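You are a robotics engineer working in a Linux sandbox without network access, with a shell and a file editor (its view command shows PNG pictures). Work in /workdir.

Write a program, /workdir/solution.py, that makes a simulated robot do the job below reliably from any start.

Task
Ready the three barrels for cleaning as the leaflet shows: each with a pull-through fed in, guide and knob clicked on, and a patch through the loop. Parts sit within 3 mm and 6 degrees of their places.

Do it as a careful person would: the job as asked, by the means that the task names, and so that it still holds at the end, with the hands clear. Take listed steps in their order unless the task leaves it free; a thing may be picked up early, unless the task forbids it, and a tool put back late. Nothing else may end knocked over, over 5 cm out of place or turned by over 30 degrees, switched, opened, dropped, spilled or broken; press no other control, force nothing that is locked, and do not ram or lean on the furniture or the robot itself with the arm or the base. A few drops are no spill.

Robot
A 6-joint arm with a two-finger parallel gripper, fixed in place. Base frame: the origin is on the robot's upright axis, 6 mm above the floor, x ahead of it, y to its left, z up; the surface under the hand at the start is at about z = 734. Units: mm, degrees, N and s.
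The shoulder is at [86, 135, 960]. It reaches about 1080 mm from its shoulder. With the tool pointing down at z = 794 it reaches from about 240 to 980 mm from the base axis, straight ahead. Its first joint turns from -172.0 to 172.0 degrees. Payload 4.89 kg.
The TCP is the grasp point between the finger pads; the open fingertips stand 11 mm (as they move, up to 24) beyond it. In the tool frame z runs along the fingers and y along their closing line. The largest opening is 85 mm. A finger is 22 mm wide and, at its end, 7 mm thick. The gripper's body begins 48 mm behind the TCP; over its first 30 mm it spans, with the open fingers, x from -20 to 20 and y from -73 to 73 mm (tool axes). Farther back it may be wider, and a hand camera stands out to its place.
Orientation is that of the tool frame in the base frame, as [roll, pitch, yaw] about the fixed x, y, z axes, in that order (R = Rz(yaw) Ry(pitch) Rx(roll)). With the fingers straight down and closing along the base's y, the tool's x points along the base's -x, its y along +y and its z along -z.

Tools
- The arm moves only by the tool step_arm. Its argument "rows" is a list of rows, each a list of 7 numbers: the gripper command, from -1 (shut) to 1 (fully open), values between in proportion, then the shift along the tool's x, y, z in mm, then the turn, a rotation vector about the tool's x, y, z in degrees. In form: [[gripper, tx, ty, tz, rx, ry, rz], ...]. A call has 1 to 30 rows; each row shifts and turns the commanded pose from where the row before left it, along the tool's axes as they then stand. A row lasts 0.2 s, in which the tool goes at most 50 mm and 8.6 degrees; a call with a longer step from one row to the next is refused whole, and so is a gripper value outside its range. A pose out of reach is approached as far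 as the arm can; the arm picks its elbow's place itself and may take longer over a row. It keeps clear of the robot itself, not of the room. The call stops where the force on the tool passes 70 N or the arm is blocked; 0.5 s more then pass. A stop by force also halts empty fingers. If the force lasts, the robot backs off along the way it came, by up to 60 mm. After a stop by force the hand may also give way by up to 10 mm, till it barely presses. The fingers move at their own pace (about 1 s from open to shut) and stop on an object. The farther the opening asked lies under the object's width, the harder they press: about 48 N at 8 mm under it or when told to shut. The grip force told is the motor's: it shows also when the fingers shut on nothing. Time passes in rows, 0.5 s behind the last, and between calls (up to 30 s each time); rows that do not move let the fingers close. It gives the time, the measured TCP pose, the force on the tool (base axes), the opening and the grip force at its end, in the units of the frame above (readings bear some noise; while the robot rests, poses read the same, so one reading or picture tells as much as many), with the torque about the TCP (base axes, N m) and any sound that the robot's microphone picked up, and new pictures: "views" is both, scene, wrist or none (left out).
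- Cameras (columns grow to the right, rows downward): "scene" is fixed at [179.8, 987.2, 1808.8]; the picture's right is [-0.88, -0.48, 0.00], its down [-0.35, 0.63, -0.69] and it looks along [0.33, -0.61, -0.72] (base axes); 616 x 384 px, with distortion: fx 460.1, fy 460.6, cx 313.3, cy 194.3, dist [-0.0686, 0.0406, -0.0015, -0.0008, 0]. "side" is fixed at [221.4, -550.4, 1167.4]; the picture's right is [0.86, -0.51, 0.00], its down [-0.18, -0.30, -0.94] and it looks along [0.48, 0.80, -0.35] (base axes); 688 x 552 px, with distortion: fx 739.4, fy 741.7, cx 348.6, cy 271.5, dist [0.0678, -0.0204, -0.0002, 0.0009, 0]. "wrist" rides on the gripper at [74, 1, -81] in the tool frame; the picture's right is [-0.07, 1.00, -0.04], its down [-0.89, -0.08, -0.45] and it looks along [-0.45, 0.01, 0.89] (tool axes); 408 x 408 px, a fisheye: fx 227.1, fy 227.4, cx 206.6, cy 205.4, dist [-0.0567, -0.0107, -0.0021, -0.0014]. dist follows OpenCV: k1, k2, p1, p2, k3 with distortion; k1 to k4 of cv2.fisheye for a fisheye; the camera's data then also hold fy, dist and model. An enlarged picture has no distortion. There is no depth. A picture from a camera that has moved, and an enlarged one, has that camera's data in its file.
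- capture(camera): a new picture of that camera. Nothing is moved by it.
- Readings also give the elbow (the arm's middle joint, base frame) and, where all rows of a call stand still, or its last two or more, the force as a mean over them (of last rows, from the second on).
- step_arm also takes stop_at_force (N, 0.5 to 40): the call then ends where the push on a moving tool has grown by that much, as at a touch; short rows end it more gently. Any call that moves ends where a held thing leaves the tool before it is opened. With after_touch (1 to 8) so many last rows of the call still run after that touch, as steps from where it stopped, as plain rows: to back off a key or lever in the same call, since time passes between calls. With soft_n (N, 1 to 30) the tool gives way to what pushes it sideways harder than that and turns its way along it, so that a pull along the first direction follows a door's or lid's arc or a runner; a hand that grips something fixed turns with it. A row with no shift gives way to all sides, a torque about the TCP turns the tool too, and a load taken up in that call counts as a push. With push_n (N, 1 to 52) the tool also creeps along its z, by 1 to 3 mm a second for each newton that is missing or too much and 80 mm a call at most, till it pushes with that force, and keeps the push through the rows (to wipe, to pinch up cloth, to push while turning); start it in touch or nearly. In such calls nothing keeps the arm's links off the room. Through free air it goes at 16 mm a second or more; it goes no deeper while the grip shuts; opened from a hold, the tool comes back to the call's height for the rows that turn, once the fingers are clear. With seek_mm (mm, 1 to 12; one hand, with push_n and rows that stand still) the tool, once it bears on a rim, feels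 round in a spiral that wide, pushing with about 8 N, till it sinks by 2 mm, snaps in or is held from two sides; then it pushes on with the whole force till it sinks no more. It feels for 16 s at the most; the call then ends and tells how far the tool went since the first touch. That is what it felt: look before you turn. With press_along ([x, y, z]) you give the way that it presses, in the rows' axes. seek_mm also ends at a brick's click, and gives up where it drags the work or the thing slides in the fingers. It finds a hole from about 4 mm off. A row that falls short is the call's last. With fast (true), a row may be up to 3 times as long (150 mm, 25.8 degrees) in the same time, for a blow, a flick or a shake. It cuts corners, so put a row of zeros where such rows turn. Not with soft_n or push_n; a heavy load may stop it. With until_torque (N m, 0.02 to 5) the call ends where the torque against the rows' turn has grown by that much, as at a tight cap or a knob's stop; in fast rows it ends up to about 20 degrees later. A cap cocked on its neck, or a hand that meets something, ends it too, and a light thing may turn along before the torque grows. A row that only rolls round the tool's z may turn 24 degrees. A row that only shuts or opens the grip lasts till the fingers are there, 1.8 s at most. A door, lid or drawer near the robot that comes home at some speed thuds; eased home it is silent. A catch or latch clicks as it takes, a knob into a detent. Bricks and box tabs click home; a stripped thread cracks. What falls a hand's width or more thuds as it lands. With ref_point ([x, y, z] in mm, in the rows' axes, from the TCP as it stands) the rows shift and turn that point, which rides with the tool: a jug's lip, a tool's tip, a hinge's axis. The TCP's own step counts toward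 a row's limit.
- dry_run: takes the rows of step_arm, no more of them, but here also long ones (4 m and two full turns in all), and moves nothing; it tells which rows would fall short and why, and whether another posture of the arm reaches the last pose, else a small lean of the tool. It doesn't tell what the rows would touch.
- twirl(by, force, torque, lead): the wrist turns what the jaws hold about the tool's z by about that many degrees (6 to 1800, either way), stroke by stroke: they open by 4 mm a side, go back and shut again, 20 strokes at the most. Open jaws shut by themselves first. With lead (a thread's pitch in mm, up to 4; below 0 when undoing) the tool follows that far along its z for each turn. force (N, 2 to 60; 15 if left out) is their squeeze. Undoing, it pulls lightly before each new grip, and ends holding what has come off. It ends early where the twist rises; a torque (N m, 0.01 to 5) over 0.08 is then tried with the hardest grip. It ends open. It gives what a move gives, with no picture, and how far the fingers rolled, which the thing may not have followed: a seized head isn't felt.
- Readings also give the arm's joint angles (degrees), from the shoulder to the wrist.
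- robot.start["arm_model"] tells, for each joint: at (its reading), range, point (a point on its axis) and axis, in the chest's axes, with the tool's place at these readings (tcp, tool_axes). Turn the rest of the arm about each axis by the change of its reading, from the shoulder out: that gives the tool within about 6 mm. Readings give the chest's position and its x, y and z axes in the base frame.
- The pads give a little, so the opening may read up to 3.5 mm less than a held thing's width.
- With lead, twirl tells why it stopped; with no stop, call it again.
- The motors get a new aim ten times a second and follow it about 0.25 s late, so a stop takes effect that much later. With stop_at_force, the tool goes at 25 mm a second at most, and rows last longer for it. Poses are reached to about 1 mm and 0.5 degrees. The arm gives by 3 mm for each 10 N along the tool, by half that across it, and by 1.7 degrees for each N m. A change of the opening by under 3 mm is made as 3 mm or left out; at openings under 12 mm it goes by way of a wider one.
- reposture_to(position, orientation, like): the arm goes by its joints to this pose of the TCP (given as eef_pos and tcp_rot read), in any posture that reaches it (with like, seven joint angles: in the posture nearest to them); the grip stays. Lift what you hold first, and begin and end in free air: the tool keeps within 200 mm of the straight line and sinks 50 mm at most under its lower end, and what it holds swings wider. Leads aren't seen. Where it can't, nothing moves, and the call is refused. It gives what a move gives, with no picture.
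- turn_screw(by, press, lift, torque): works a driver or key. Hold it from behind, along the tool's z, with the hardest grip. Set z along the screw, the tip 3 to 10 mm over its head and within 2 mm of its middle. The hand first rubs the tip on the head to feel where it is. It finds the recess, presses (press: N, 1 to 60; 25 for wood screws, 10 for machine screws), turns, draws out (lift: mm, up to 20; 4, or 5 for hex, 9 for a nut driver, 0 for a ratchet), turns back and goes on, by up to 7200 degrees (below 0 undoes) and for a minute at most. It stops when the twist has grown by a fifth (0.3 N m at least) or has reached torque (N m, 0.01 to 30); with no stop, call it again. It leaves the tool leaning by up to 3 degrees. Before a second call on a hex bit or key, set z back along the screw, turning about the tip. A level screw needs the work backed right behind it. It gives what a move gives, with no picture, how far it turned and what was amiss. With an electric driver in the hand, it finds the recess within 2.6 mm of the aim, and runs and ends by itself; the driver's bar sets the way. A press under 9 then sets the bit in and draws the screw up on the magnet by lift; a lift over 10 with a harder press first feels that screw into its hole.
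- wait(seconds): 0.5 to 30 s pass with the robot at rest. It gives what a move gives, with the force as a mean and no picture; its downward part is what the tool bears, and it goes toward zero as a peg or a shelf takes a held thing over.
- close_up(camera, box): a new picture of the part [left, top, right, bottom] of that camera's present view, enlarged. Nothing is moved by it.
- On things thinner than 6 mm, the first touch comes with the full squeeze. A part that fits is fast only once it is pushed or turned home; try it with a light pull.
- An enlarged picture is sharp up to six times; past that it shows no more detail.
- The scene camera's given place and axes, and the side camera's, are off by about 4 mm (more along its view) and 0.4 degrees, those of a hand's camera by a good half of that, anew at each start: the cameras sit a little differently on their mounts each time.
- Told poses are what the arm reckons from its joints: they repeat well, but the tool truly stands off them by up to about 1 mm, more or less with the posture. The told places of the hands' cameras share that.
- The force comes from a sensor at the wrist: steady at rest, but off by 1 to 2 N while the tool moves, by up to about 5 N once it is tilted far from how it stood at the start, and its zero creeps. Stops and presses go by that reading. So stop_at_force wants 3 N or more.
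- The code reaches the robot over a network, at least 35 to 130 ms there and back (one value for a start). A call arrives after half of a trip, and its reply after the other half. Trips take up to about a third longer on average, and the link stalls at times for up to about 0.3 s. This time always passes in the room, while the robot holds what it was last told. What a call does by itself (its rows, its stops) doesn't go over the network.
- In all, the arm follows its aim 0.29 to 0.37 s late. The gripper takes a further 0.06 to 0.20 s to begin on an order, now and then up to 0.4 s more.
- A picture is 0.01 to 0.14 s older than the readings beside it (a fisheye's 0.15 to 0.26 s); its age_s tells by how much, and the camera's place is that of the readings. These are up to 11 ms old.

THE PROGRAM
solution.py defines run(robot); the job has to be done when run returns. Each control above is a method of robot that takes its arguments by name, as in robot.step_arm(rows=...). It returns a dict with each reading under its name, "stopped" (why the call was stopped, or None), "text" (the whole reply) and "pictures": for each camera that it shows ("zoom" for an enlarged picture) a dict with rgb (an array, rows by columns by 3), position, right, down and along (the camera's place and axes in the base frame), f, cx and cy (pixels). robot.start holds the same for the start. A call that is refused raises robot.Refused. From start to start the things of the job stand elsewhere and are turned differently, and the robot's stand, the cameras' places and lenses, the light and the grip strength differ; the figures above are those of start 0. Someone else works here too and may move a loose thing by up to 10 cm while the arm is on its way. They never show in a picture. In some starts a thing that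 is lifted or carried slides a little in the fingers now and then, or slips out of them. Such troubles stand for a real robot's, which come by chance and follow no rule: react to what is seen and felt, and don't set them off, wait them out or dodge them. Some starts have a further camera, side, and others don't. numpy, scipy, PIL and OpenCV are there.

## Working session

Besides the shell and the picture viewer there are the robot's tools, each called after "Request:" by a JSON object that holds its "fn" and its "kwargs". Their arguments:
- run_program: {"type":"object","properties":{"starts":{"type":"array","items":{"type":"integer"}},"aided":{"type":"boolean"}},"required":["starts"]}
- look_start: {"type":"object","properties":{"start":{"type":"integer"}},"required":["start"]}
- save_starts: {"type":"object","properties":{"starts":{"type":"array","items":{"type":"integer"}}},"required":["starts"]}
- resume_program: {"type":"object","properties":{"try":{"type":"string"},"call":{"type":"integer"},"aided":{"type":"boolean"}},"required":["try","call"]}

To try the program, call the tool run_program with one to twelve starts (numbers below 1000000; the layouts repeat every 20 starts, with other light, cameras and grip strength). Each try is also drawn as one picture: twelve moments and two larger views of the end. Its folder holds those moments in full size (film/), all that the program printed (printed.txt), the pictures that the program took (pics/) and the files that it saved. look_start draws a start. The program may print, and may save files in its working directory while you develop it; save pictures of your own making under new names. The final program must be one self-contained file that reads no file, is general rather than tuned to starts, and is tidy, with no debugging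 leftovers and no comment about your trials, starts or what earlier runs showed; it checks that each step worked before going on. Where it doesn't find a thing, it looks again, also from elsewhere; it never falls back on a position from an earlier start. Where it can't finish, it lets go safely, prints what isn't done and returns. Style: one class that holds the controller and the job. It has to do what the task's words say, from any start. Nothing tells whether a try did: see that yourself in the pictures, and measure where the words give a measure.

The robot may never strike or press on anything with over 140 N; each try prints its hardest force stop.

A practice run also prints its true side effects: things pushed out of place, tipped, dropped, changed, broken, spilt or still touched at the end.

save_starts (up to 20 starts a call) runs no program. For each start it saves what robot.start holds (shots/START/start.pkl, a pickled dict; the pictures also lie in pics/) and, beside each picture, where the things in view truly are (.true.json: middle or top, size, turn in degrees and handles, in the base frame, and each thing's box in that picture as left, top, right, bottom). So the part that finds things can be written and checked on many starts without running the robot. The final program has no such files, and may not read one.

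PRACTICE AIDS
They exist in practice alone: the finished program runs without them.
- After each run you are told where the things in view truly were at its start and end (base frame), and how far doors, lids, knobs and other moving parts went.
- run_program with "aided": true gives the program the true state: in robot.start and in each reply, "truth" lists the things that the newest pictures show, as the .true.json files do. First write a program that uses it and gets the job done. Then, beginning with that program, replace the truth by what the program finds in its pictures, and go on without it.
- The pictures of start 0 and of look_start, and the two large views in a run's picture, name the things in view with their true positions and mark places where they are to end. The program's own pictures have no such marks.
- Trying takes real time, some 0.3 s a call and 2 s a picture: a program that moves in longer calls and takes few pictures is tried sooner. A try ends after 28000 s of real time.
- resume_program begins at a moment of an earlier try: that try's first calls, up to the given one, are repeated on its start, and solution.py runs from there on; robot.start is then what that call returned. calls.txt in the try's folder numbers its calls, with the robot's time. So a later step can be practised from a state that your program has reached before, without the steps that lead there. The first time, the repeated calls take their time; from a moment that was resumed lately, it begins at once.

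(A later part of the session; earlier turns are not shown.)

View /workdir/runs/002_start0/z_a.png

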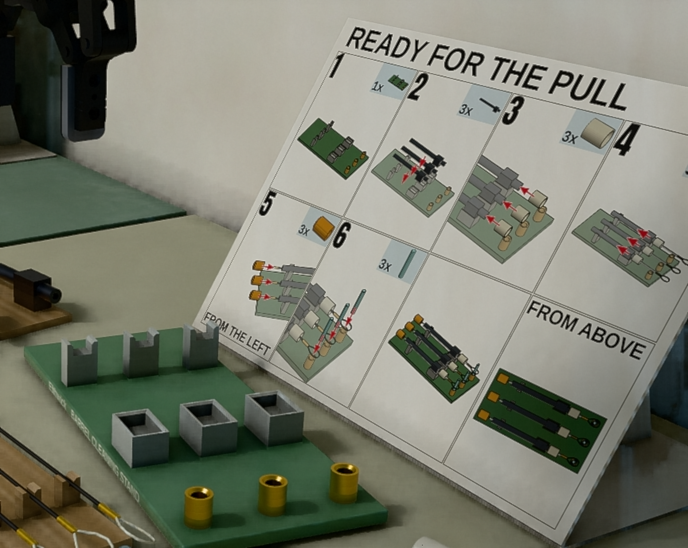

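View /workdir/runs/002_start0/z_c.png

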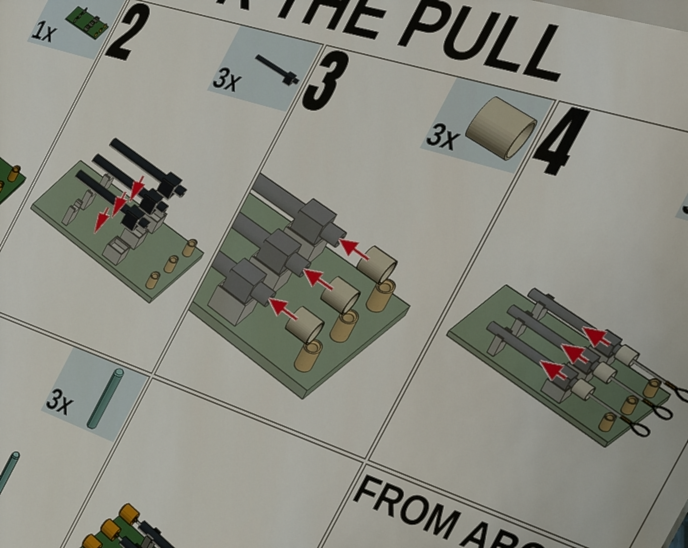

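View /workdir/runs/002_start0/z_d.png

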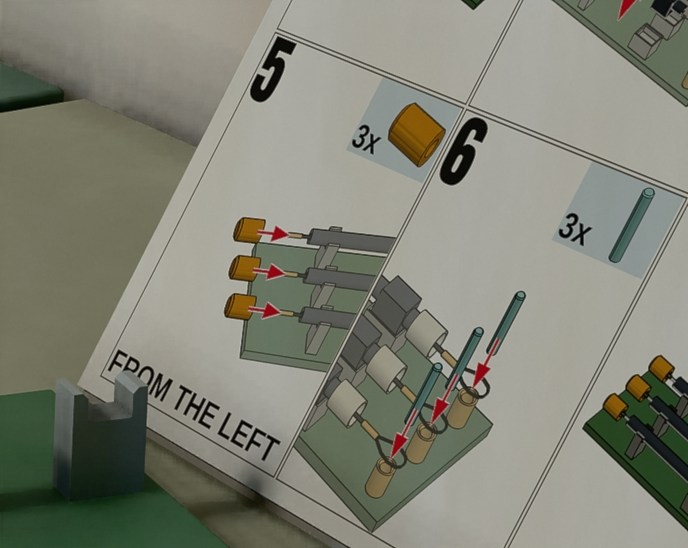

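View /workdir/runs/002_start0/z_e.png

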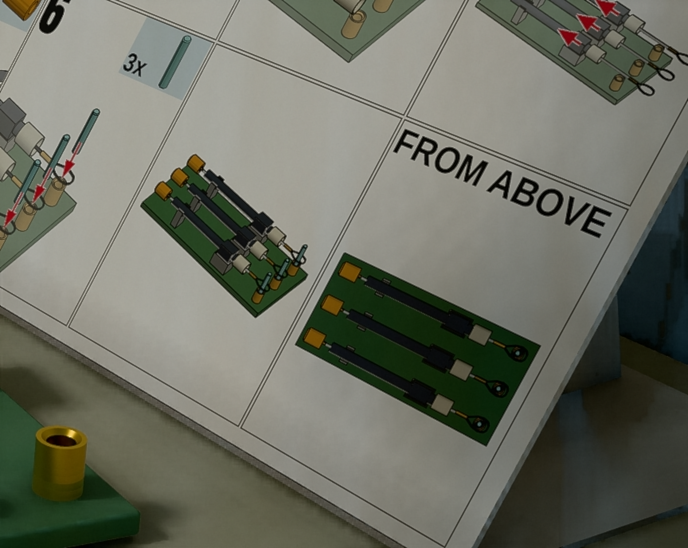

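View /workdir/runs/002_start0/z_f.png

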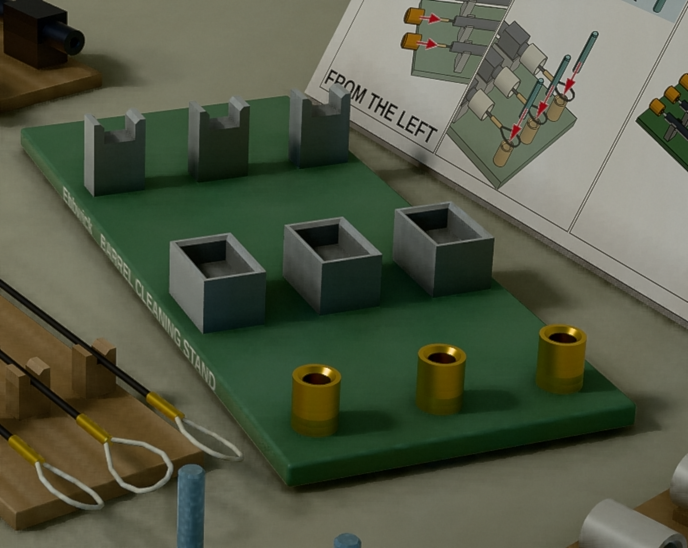

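View /workdir/runs/002_start0/z_g.png

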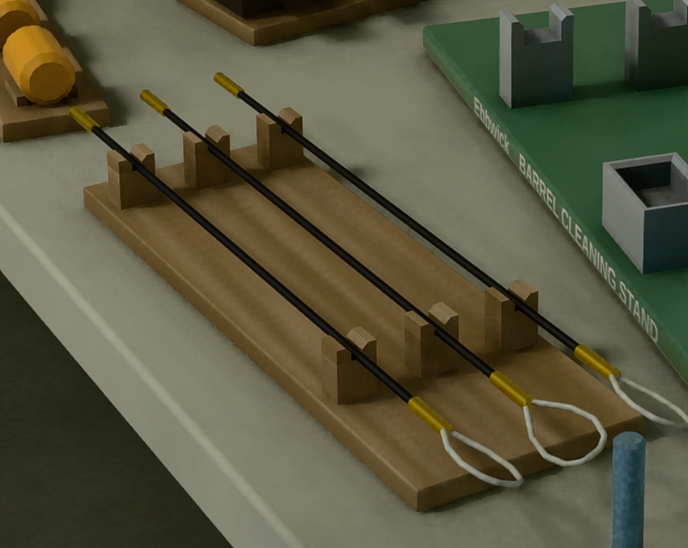

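View /workdir/runs/002_start0/z_h.png

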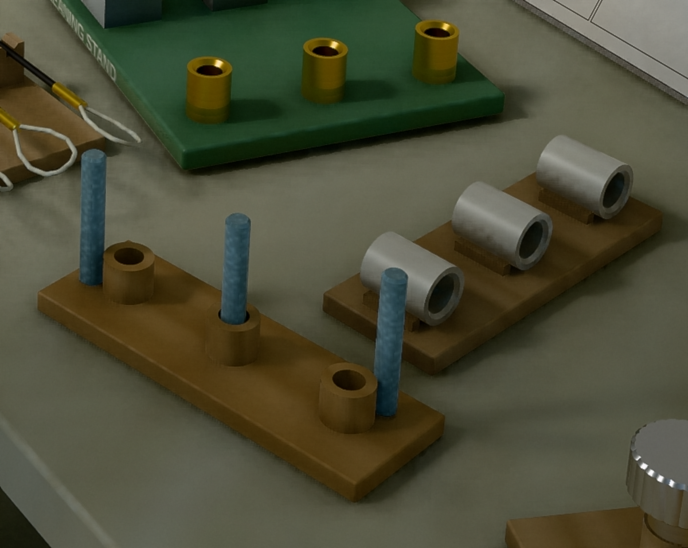

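View /workdir/runs/002_start0/z_i.png

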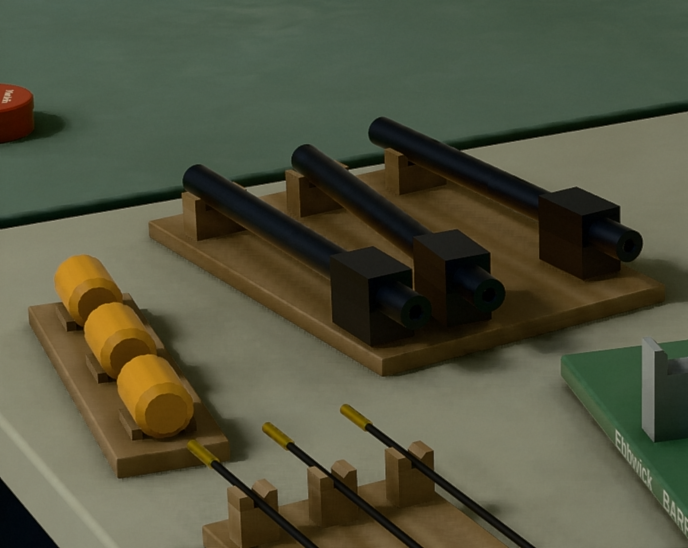

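```bash
cd /workdir; cat > /tmp/a.py <<'EOF'
import json,pickle,numpy as np
from PIL import Image
for s in range(20):
    st=pickle.load(open(f'shots/{s}/start.pkl','rb'))
    T=json.load(open(f'shots/{s}/pics/000_scene.true.json'))['things']
    print('==',s,st['eef_pos'],st['tcp_rot'],list(st['pictures']), [ (k,p['rgb'].shape,np.round(p['position'])) for k,p in st['pictures'].items()], st['chest position'])
    for n in ['cleaning stand','pistol barrel','pull-through','bore guide','pull knob','rolled patch']:
        L=[t for t in T if t['name']==n]
        print('  ',n[-6:],L[0]['size'] if L else None,' '.join('(%d,%d,%d|%d,%d)'%(*t['centre'],t['yaw'],t['tilt']) for t in L))
    o=[t['name'] for t in T if t['name'] not in ['cleaning stand','pistol barrel','pull-through','bore guide','pull knob','rolled patch']]
    if o: print(o)
print(st['pictures']['wrist'].keys())
EOF
python3 /tmp/a.py; python3 -c "
import cv2,scipy,numpy,sys;print(cv2.__version__,scipy.__version__,numpy.__version__,sys.version)"; pip list 2>/dev/null
```

```text
== 0 [559.2, 39.5, 1025.9] [180.0, 0.0, -180.0] ['scene', 'wrist', 'side'] [('scene', (384, 616, 3), array([ 180.,  987., 1809.])), ('wrist', (408, 408, 3), array([ 488.,   42., 1107.])), ('side', (552, 688, 3), array([ 221., -550., 1167.]))] [0.0, 0.1, 959.9]
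    stand [338.0, 145.0, 48.0] (753,162,758|-103,0)
   barrel [30.0, 20.0, 195.0] (667,471,757|-86,90) (710,472,757|-92,90) (772,492,757|-84,90)
   hrough [5.0, 21.0, 304.0] (557,161,757|1,90) (585,161,757|-179,90) (616,162,757|1,90)
    guide [21.0, 22.0, 28.0] (657,-105,753|-81,90) (707,-97,753|-81,90) (757,-89,753|-81,90)
   l knob [22.0, 22.0, 32.0] (578,479,754|144,90) (570,423,754|170,90) (561,366,754|170,90)
    patch [9.0, 9.0, 52.0] (569,-37,768|-85,0) (588,-95,768|24,0) (611,-145,768|24,0)
== 1 [544.5, 131.8, 1037.6] [-180.0, 0.0, -179.9] ['scene', 'wrist', 'side'] [('scene', (384, 616, 3), array([ 176., 1096., 1744.])), ('wrist', (408, 408, 3), array([ 469.,  128., 1118.])), ('side', (552, 688, 3), array([  90.,  957., 1093.]))] [-0.1, 0.1, 960.0]
    stand [324.0, 139.0, 46.0] (815,237,762|-90,0)
   barrel [29.0, 19.0, 187.0] (763,555,761|-98,90) (812,548,761|-98,90) (861,541,761|-98,90)
   hrough [4.0, 20.0, 291.0] (655,202,761|2,90) (684,203,761|2,90) (712,204,761|2,90)
    guide [20.0, 21.0, 27.0] (734,-115,756|120,90) (781,-88,756|120,90) (829,-60,756|120,90)
   l knob [21.0, 21.0, 31.0] (622,560,757|179,90) (621,516,757|179,90) (620,433,757|179,90)
    patch [9.0, 9.0, 50.0] (643,11,771|-120,0) (641,-27,771|-168,0) (643,-67,771|56,0)
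== 2 [502.8, 352.5, 1027.7] [179.9, -0.1, -180.0] ['scene', 'wrist', 'side'] [('scene', (384, 616, 3), array([ 327., -330., 1517.])), ('wrist', (408, 408, 3), array([ 425.,  355., 1109.])), ('side', (552, 688, 3), array([ 369., 1494., 1171.]))] [-0.0, -0.1, 959.9]
    stand [366.0, 157.0, 52.0] (841,234,756|-91,0)
   barrel [32.0, 22.0, 211.0] (811,560,755|-92,90) (872,544,755|-88,90) (923,557,755|-92,90)
   hrough [5.0, 22.0, 329.0] (663,246,756|-179,90) (696,247,756|1,90) (729,247,756|1,90)
    guide [23.0, 24.0, 30.0] (659,584,749|-168,90) (670,529,749|-168,90) (681,474,749|-168,90)
   l knob [24.0, 24.0, 34.0] (798,-38,752|18,89) (855,-29,752|100,90) (912,-21,752|100,90)
    patch [10.0, 10.0, 56.0] (708,-11,767|-132,0) (709,-35,767|89,0) (726,-96,767|-158,0)
== 3 [502.1, 296.2, 1041.7] [-179.9, 0.2, -179.8] ['scene', 'wrist', 'side'] [('scene', (384, 616, 3), array([ 388.,  946., 1426.])), ('wrist', (408, 408, 3), array([ 426.,  294., 1127.])), ('side', (552, 688, 3), array([  93., -870., 1151.]))] [-0.2, 0.0, 960.0]
    stand [319.0, 137.0, 45.0] (792,230,766|-79,0)
   barrel [28.0, 19.0, 184.0] (688,510,764|-76,90) (735,522,764|-76,90) (783,533,764|-76,90)
   hrough [4.0, 20.0, 287.0] (606,156,765|2,90) (635,157,765|2,90) (663,158,765|2,90)
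    guide [20.0, 21.0, 26.0] (813,-119,761|83,89) (866,-105,760|-81,90) (920,-97,760|-81,90)
   l knob [21.0, 21.0, 30.0] (611,551,762|-177,90) (614,488,762|-177,90) (617,426,762|-177,90)
    patch [9.0, 9.0, 49.0] (697,-60,775|39,0) (698,-84,775|176,0) (695,-141,775|-44,0)
== 4 [555.4, 75.6, 999.1] [-180.0, -0.1, 180.0] ['scene', 'wrist', 'side'] [('scene', (384, 616, 3), array([ 375.,  700., 1649.])), ('wrist', (408, 408, 3), array([ 478.,   75., 1084.])), ('side', (552, 688, 3), array([ 318., -564., 1088.]))] [0.2, -0.0, 960.1]
    stand [317.0, 136.0, 45.0] (860,193,761|-82,0)
   barrel [28.0, 19.0, 183.0] (827,490,760|-75,90) (874,503,760|-75,90) (921,515,760|-75,90)
   hrough [4.0, 19.0, 285.0] (683,161,761|176,90) (711,159,761|176,90) (740,157,761|-4,90)
    guide [20.0, 21.0, 26.0] (708,616,757|8,90) (716,562,757|6,90) (723,509,757|8,90)
   l knob [21.0, 21.0, 30.0] (777,-114,758|124,90) (828,-81,758|124,90) (878,-48,758|124,90)
    patch [9.0, 9.0, 49.0] (705,-62,771|-66,0) (662,-109,771|178,0) (692,-125,771|16,0)
== 5 [559.7, 33.7, 1089.8] [180.0, 0.1, -180.0] ['scene', 'wrist', 'side'] [('scene', (384, 616, 3), array([ 369.,  722., 1692.])), ('wrist', (408, 408, 3), array([ 484.,   34., 1173.])), ('side', (552, 688, 3), array([ 101., -391., 1123.]))] [0.0, -0.1, 960.0]
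    stand [356.0, 153.0, 50.0] (843,253,774|-83,0)
   barrel [31.0, 21.0, 205.0] (801,574,773|-88,90) (855,575,773|-88,90) (910,577,773|-88,90)
   hrough [5.0, 22.0, 320.0] (657,264,774|-177,90) (690,265,774|3,90) (721,267,774|3,90)
    guide [22.0, 23.0, 29.0] (751,-86,769|-76,90) (682,498,769|-158,90) (848,-43,769|-56,90)
   l knob [23.0, 23.0, 33.0] (685,611,769|-1,90) (684,555,769|-1,90) (800,-65,769|115,89)
    patch [10.0, 10.0, 54.0] (666,67,785|42,0) (648,8,785|19,0) (663,-34,785|-168,0)
== 6 [579.0, 176.9, 1004.0] [180.0, 0.1, 180.0] ['scene', 'wrist', 'side'] [('scene', (384, 616, 3), array([ 158., -380., 1384.])), ('wrist', (408, 408, 3), array([ 500.,  177., 1084.])), ('side', (552, 688, 3), array([  55., 1234., 1386.]))] [-0.1, -0.0, 960.2]
    stand [359.0, 154.0, 51.0] (841,208,757|-92,0)
   barrel [32.0, 21.0, 207.0] (739,524,756|-87,90) (794,527,756|-87,90) (849,530,756|-87,90)
   hrough [5.0, 22.0, 323.0] (654,209,756|3,90) (685,211,756|3,90) (717,213,756|3,90)
    guide [22.0, 23.0, 30.0] (615,558,751|-175,90) (621,509,751|-173,90) (627,459,751|-172,90)
   l knob [23.0, 23.0, 34.0] (836,-28,751|-79,90) (892,-16,751|-79,90) (949,-4,751|-79,90)
    patch [10.0, 10.0, 55.0] (695,-40,768|-76,0) (712,-111,768|2,0) (724,-159,768|-23,0)
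== 7 [421.1, -216.5, 1045.2] [-179.9, -0.1, -179.9] ['scene', 'wrist', 'side'] [('scene', (384, 616, 3), array([ 232., 1225., 1577.])), ('wrist', (408, 408, 3), array([ 340., -213., 1128.])), ('side', (552, 688, 3), array([-418., 1913., 1776.]))] [-0.2, 0.0, 960.0]
    stand [335.0, 144.0, 47.0] (792,200,767|-98,0)
   barrel [30.0, 20.0, 193.0] (693,515,766|-101,90) (743,505,766|-101,90) (793,495,766|-101,90)
   hrough [5.0, 21.0, 301.0] (570,216,766|173,90) (599,212,766|173,90) (629,209,766|-7,90)
    guide [21.0, 22.0, 28.0] (734,-80,761|-87,90) (788,-77,761|-87,90) (842,-74,761|-87,90)
   l knob [22.0, 22.0, 32.0] (610,576,763|179,90) (611,519,763|65,89) (612,462,763|179,90)
    patch [9.0, 9.0, 51.0] (569,-43,777|18,0) (551,-58,777|-71,0) (549,-98,777|18,0)
== 8 [614.3, 4.5, 993.9] [-180.0, 0.0, 180.0] ['scene', 'wrist', 'side'] [('scene', (384, 616, 3), array([ 233.,  713., 1537.])), ('wrist', (408, 408, 3), array([ 535.,    2., 1076.])), ('side', (552, 688, 3), array([ 543., -591., 1113.]))] [-0.0, -0.0, 960.0]
    stand [327.0, 140.0, 46.0] (837,244,769|-86,0)
   barrel [29.0, 19.0, 188.0] (794,541,767|-93,90) (844,538,767|-93,90) (894,535,767|-93,90)
   hrough [4.0, 20.0, 294.0] (645,253,768|-174,90) (675,256,768|6,90) (704,259,768|6,90)
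    guide [20.0, 21.0, 27.0] (859,4,763|-96,90) (916,23,763|-95,90) (968,-7,763|24,90)
   l knob [21.0, 21.0, 31.0] (641,576,764|-167,90) (653,519,764|-162,90) (669,450,764|-167,90)
    patch [9.0, 9.0, 50.0] (792,-31,778|31,0) (739,-58,778|137,0) (746,-88,778|83,0)
== 9 [470.1, -209.5, 1062.9] [-179.9, 0.0, -180.0] ['scene', 'wrist', 'side'] [('scene', (384, 616, 3), array([ 306.,  736., 1674.])), ('wrist', (408, 408, 3), array([ 389., -209., 1144.])), ('side', (552, 688, 3), array([ 340., 1124., 1140.]))] [0.0, 0.0, 960.0]
    stand [323.0, 139.0, 46.0] (847,223,769|-84,0)
   barrel [29.0, 19.0, 186.0] (771,581,768|-80,90) (820,590,768|-80,90) (869,598,768|-80,90)
   hrough [4.0, 20.0, 291.0] (670,235,768|-180,90) (699,235,768|0,90) (728,235,768|0,90)
    guide [20.0, 21.0, 27.0] (816,-22,763|-86,90) (871,-7,763|-82,90) (926,1,763|-82,90)
   l knob [21.0, 21.0, 30.0] (687,564,765|-2,90) (684,503,765|-2,90) (682,443,765|-2,90)
    patch [9.0, 9.0, 49.0] (736,40,778|114,0) (726,16,778|-121,0) (709,-18,778|80,0)
== 10 [545.0, -209.0, 1053.9] [179.9, 0.0, 180.0] ['scene', 'wrist', 'side'] [('scene', (384, 616, 3), array([  52., 1155., 1555.])), ('wrist', (408, 408, 3), array([ 463., -207., 1136.])), ('side', (552, 688, 3), array([ 368., -622., 1102.]))] [0.1, -0.3, 959.8]
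    stand [317.0, 136.0, 45.0] (834,283,766|-78,0)
   barrel [28.0, 19.0, 183.0] (732,544,765|-71,90) (778,560,765|-71,90) (823,576,765|-71,90)
   hrough [4.0, 19.0, 285.0] (661,242,765|-163,90) (689,250,765|17,90) (716,258,765|17,90)
    guide [19.0, 20.0, 26.0] (874,22,762|-97,90) (927,16,762|-97,90) (980,10,762|-97,90)
   l knob [20.0, 20.0, 30.0] (650,651,762|-19,90) (631,594,762|-19,90) (612,537,762|-19,90)
    patch [9.0, 9.0, 48.0] (701,-14,775|15,0) (721,-51,775|141,0) (722,-84,775|119,0)
== 11 [473.5, 401.3, 991.7] [179.9, 0.0, 179.9] ['scene', 'wrist', 'side'] [('scene', (384, 616, 3), array([ 518.,  860., 1484.])), ('wrist', (408, 408, 3), array([ 390.,  407., 1078.])), ('side', (552, 688, 3), array([ 232., -599., 1134.]))] [0.0, -0.0, 960.1]
    stand [316.0, 136.0, 45.0] (806,86,759|-87,0)
   barrel [28.0, 19.0, 182.0] (780,438,758|-95,90) (831,446,758|-94,90) (879,443,758|-94,90)
   hrough [4.0, 19.0, 284.0] (612,111,759|-5,90) (639,108,759|175,90) (667,106,759|-5,90)
    guide [19.0, 20.0, 26.0] (753,-171,755|-122,90) (803,-162,755|-80,90) (852,-153,755|-170,90)
   l knob [20.0, 20.0, 30.0] (655,503,755|175,90) (651,453,755|173,90) (642,388,755|173,90)
    patch [9.0, 9.0, 48.0] (642,-135,769|179,0) (686,-185,769|-37,0) (704,-215,769|-151,0)
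== 12 [560.3, -2.5, 1035.1] [180.0, 0.0, -180.0] ['scene', 'wrist', 'side'] [('scene', (384, 616, 3), array([  14.,  921., 1839.])), ('wrist', (408, 408, 3), array([ 481.,   -3., 1119.])), ('side', (552, 688, 3), array([  -2.,  902., 1215.]))] [-0.1, 0.1, 960.0]
    stand [322.0, 138.0, 46.0] (690,241,770|-91,0)
   barrel [28.0, 19.0, 186.0] (618,516,769|-85,90) (667,520,769|-85,90) (716,524,769|-85,90)
   hrough [4.0, 20.0, 290.0] (513,247,769|-171,90) (542,251,769|9,90) (570,255,769|9,90)
    guide [20.0, 21.0, 27.0] (635,34,766|74,90) (687,28,766|74,90) (739,23,766|73,90)
   l knob [21.0, 21.0, 30.0] (481,605,765|20,90) (502,547,765|20,90) (523,488,765|20,90)
    patch [9.0, 9.0, 49.0] (559,-25,780|80,0) (571,-61,780|-138,0) (568,-104,780|-105,0)
== 13 [431.2, -231.1, 1021.7] [180.0, 0.0, -180.0] ['scene', 'wrist', 'side'] [('scene', (384, 616, 3), array([ 349.,  766., 1737.])), ('wrist', (408, 408, 3), array([ 349., -227., 1108.])), ('side', (552, 688, 3), array([ 352., -691., 1095.]))] [-0.1, -0.2, 960.1]
    stand [348.0, 149.0, 49.0] (766,329,755|-80,0)
   barrel [31.0, 20.0, 201.0] (717,631,754|-83,90) (770,637,754|-83,90) (823,644,754|-83,90)
   hrough [5.0, 21.0, 313.0] (573,312,754|0,90) (604,312,754|0,90) (633,311,754|180,90)
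    guide [21.0, 23.0, 29.0] (778,81,750|-96,90) (831,75,750|-96,90) (884,69,750|-96,90)
   l knob [23.0, 23.0, 33.0] (579,653,749|-175,90) (584,593,749|-175,90) (590,532,749|-175,90)
    patch [9.0, 9.0, 53.0] (683,30,765|-69,0) (669,-32,765|-46,0) (628,-71,765|-16,0)
== 14 [445.2, 399.0, 995.1] [-180.0, 0.0, -180.0] ['scene', 'wrist', 'side'] [('scene', (384, 616, 3), array([ 288., -293., 1617.])), ('wrist', (408, 408, 3), array([ 364.,  394., 1078.])), ('side', (552, 688, 3), array([ -68.,  945., 1225.]))] [-0.1, 0.3, 959.9]
    stand [367.0, 158.0, 52.0] (674,282,766|-82,0)
   barrel [32.0, 22.0, 212.0] (586,587,765|-82,90) (642,595,765|-82,90) (697,603,765|-82,90)
   hrough [5.0, 22.0, 330.0] (500,258,766|7,90) (532,262,766|7,90) (564,266,766|7,90)
    guide [23.0, 24.0, 30.0] (675,-35,760|-47,90) (711,-1,760|-47,90) (747,33,760|-47,90)
   l knob [24.0, 24.0, 35.0] (470,650,761|-179,90) (472,594,761|-179,90) (474,539,761|-179,90)
    patch [10.0, 10.0, 56.0] (532,4,777|78,0) (524,-49,777|-56,0) (557,-99,777|24,0)
== 15 [354.1, 504.7, 973.8] [-180.0, -0.1, -180.0] ['scene', 'wrist', 'side'] [('scene', (384, 616, 3), array([ 253., -385., 1390.])), ('wrist', (408, 408, 3), array([ 284.,  511., 1054.])), ('side', (552, 688, 3), array([ 337., 1121., 1166.]))] [0.0, -0.0, 960.0]
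    stand [314.0, 135.0, 44.0] (733,250,755|-73,0)
   barrel [28.0, 18.0, 181.0] (680,595,754|-117,90) (722,573,754|-117,90) (765,551,754|-117,90)
   hrough [4.0, 19.0, 282.0] (518,338,755|-173,90) (545,342,755|-173,90) (573,345,755|-173,90)
    guide [19.0, 20.0, 26.0] (708,1,751|78,90) (759,-10,751|78,90) (809,-21,751|78,90)
   l knob [20.0, 20.0, 30.0] (520,646,751|16,90) (537,589,751|16,90) (553,533,751|16,90)
    patch [9.0, 9.0, 48.0] (584,10,765|-127,0) (618,-60,765|128,0) (650,-56,765|-160,0)
== 16 [428.1, -218.4, 1014.3] [-180.0, 0.0, 180.0] ['scene', 'wrist', 'side'] [('scene', (384, 616, 3), array([ 264.,  799., 1656.])), ('wrist', (408, 408, 3), array([ 347., -220., 1098.])), ('side', (552, 688, 3), array([-147., 1708., 1445.]))] [0.0, 0.0, 960.1]
    stand [351.0, 151.0, 50.0] (749,249,763|-86,0)
   barrel [31.0, 21.0, 203.0] (718,572,762|-83,90) (770,589,762|-84,90) (825,584,762|-83,90)
   hrough [5.0, 22.0, 316.0] (569,277,763|-176,90) (600,279,763|-176,90) (632,281,763|4,90)
    guide [22.0, 23.0, 29.0] (751,-19,757|108,90) (613,590,759|-176,90) (812,1,757|108,90)
   l knob [23.0, 23.0, 33.0] (617,540,759|-87,90) (610,640,759|-87,90) (689,-38,758|107,90)
    patch [10.0, 10.0, 54.0] (587,-8,774|-180,0) (582,-48,774|-81,0) (611,-131,774|82,0)
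== 17 [529.2, 183.6, 1008.9] [-180.0, 0.0, 180.0] ['scene', 'wrist', 'side'] [('scene', (384, 616, 3), array([ 156., 1255., 1567.])), ('wrist', (408, 408, 3), array([ 454.,  180., 1091.])), ('side', (552, 688, 3), array([ 460., -689., 1081.]))] [0.0, 0.1, 960.0]
    stand [359.0, 154.0, 51.0] (717,205,757|-80,0)
   barrel [32.0, 21.0, 207.0] (619,511,756|-83,90) (673,518,756|-83,90) (728,524,756|-83,90)
   hrough [5.0, 22.0, 323.0] (521,183,756|178,90) (553,182,756|178,90) (586,181,756|-2,90)
    guide [22.0, 23.0, 30.0] (684,-42,751|-113,90) (731,-62,751|-113,90) (778,-82,751|-113,90)
   l knob [23.0, 23.0, 34.0] (493,538,751|-168,90) (508,476,751|13,90) (521,413,751|-166,90)
    patch [10.0, 10.0, 55.0] (544,-66,767|15,0) (555,-108,767|-54,0) (544,-163,767|133,0)
== 18 [540.9, 146.7, 1062.7] [179.8, 0.0, -180.0] ['scene', 'wrist', 'side'] [('scene', (384, 616, 3), array([ 432.,  849., 1458.])), ('wrist', (408, 408, 3), array([ 467.,  147., 1148.])), ('side', (552, 688, 3), array([ 146., -551., 1295.]))] [0.1, -0.0, 960.0]
    stand [315.0, 135.0, 44.0] (784,48,764|-98,0)
   barrel [28.0, 19.0, 182.0] (750,395,763|-88,90) (798,397,763|-88,90) (846,399,763|-88,90)
   hrough [4.0, 19.0, 283.0] (604,51,764|-10,90) (631,47,764|170,90) (658,42,764|170,90)
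    guide [19.0, 20.0, 26.0] (677,429,759|168,90) (666,376,759|168,90) (654,323,759|168,90)
   l knob [20.0, 20.0, 30.0] (767,-228,761|-96,90) (824,-229,761|-96,90) (881,-230,761|-96,90)
    patch [9.0, 9.0, 48.0] (567,-161,774|-125,0) (586,-215,774|-137,0) (564,-236,774|104,0)
== 19 [557.5, 224.6, 992.0] [-180.0, 0.0, 179.9] ['scene', 'wrist', 'side'] [('scene', (384, 616, 3), array([ 414., -380., 1608.])), ('wrist', (408, 408, 3), array([ 478.,  223., 1076.])), ('side', (552, 688, 3), array([  74., -488., 1090.]))] [-0.2, 0.0, 960.0]
    stand [335.0, 144.0, 47.0] (824,95,769|-89,0)
   barrel [30.0, 20.0, 193.0] (759,457,768|-86,90) (810,461,768|-86,90) (861,465,768|-86,90)
   hrough [5.0, 21.0, 301.0] (604,159,769|0,90) (634,159,769|0,90) (663,159,769|0,90)
    guide [21.0, 22.0, 28.0] (770,-170,765|103,90) (819,-159,765|103,90) (868,-147,765|103,90)
   l knob [22.0, 22.0, 32.0] (659,516,764|8,90) (672,459,764|8,90) (685,402,764|8,90)
    patch [9.0, 9.0, 51.0] (702,-144,779|-149,0) (668,-196,779|144,0) (684,-216,779|81,0)
dict_keys(['position', 'right', 'down', 'along', 'f', 'cx', 'cy', 'fy', 'dist', 'model', 'age_s', 'rgb'])
4.12.0 1.16.1 2.3.5 3.13.15 (main, Aug  5 2026, 12:25:43) [GCC 15.3.0]
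```

```bash
cd /workdir; mkdir -p v; cat > /tmp/a.py <<'EOF'
import json,pickle,numpy as np,cv2
from PIL import Image
for g in range(2):
  tiles=[]
  for s in range(g*10,g*10+10):
    st=pickle.load(open(f'shots/{s}/start.pkl','rb'))
    p=st['pictures']['scene']
    # ortho
    xs=np.arange(1100,400,-2.0); ys=np.arange(800,-350,-2.0)
    X,Y=np.meshgrid(xs,ys,indexing='ij'); P=np.stack([X,Y,np.full_like(X,750)],-1).reshape(-1,3)
    R=np.array([p['right'],p['down'],p['along']]); C=(P-p['position'])@R.T
    K=np.array([[p['f'],0,p['cx']],[0,p['fy'],p['cy']],[0,0,1]])
    uv,_=cv2.projectPoints(C,np.zeros(3),np.zeros(3),K,np.array(p['dist'],float))
    uv=uv.reshape(len(xs),len(ys),2).astype(np.float32)
    im=cv2.remap(p['rgb'],uv[...,0],uv[...,1],cv2.INTER_CUBIC)
    cv2.putText(im,str(s),(5,20),0,0.7,(255,255,0),2)
    tiles.append(im)
  tiles+= [np.zeros_like(im)]*2
  Image.fromarray(np.vstack([np.hstack(tiles[i*3:i*3+3]) for i in range(4)])).save(f'v/m{g}.png')
EOF
python3 /tmp/a.py; python3 -c "help('modules')" 2>/dev/null | tr -s ' \n' ' ' | head -c 4000; which gcc g++ cc
```

```text
 Please wait a moment while I gather a list of all available modules... OpenGL _statistics fileinput rlcompleter PIL _string fnmatch robot_link __future__ _strptime fractions runpy __hello__ _struct fsspec sched __phello__ _suggestions ftplib scipy _abc _symtable functools secrets _aix_support _sysconfig gc select _android_support _sysconfigdata__linux_x86_64-linux-gnu genericpath selectors _apple_support _testbuffer getopt shelve _ast _testcapi getpass shlex _asyncio _testclinic gettext shutil _bisect _testclinic_limited glfw signal _blake2 _testexternalinspection glob site _bz2 _testimportmultiple graphlib smtplib _codecs _testinternalcapi grp socket _codecs_cn _testlimitedcapi gzip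 socketserver _codecs_hk _testmultiphase hashlib solution _codecs_iso2022 _testsinglephase heapq sqlite3 _codecs_jp _thread hmac sre_compile _codecs_kr _threading_local html sre_constants _codecs_tw _tokenize http sre_parse _collections _tracemalloc idlelib ssl _collections_abc _typing imaplib stat _colorize _uuid importlib statistics _compat_pickle _warnings importlib_resources string _compression _weakref inspect stringprep _contextvars _weakrefset io struct _csv _xxtestfuzz ipaddress subprocess _ctypes _zoneinfo itertools symtable _ctypes_test abc json sys _curses absl keyword sysconfig _curses_panel antigravity linecache syslog _datetime argparse locale tabnanny _dbm array logging tarfile _decimal ast lzma tempfile _elementtree asyncio mailbox termios _functools atexit marshal test _gdbm base64 math textwrap _hashlib bdb mimetypes this _heapq binascii mmap threading _imp bisect modulefinder time _interpchannels builtins mujoco timeit _interpqueues bz2 multiprocessing tkinter _interpreters cProfile netrc token _io calendar ntpath tokenize _ios_support cmath nturl2path tomllib _json cmd numbers trace _locale code numpy traceback _lsprof codecs opcode tracemalloc _lzma codeop operator tty _markupbase collections optparse turtle _md5 colorsys os turtledemo _multibytecodec compileall pathlib types _multiprocessing concurrent pdb typing _opcode configparser pickle typing_extensions _opcode_metadata contextlib pickletools unicodedata _operator contextvars pkgutil unittest _osx_support copy platform urllib _pickle copyreg plistlib uuid _posixshmem csv poplib venv _posixsubprocess ctypes posix warnings _py_abc curses posixpath wave _pydatetime cv2 pprint weakref _pydecimal dataclasses profile webbrowser _pyio datetime pstats wsgiref _pylong dbm pty xml _pyrepl decimal pwd xmlrpc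 _queue difflib py_compile xxlimited _random dis pyclbr xxlimited_35 _sha1 doctest pydoc xxsubtype _sha2 email pydoc_data zipapp _sha3 encodings pyexpat zipfile _signal ensurepip queue zipimport _sitebuiltins enum quopri zipp _socket errno random zlib _sqlite3 etils re zoneinfo _sre faulthandler readline _ssl fcntl reprlib _stat filecmp resource Enter any module name to get more help. Or, type "modules spam" to search for modules whose name or summary contain the string "spam". which: no gcc in (/usr/local/sbin:/usr/local/bin:/usr/sbin:/usr/bin:/sbin:/bin)
which: no g++ in (/usr/local/sbin:/usr/local/bin:/usr/sbin:/usr/bin:/sbin:/bin)
which: no cc in (/usr/local/sbin:/usr/local/bin:/usr/sbin:/usr/bin:/sbin:/bin)
```

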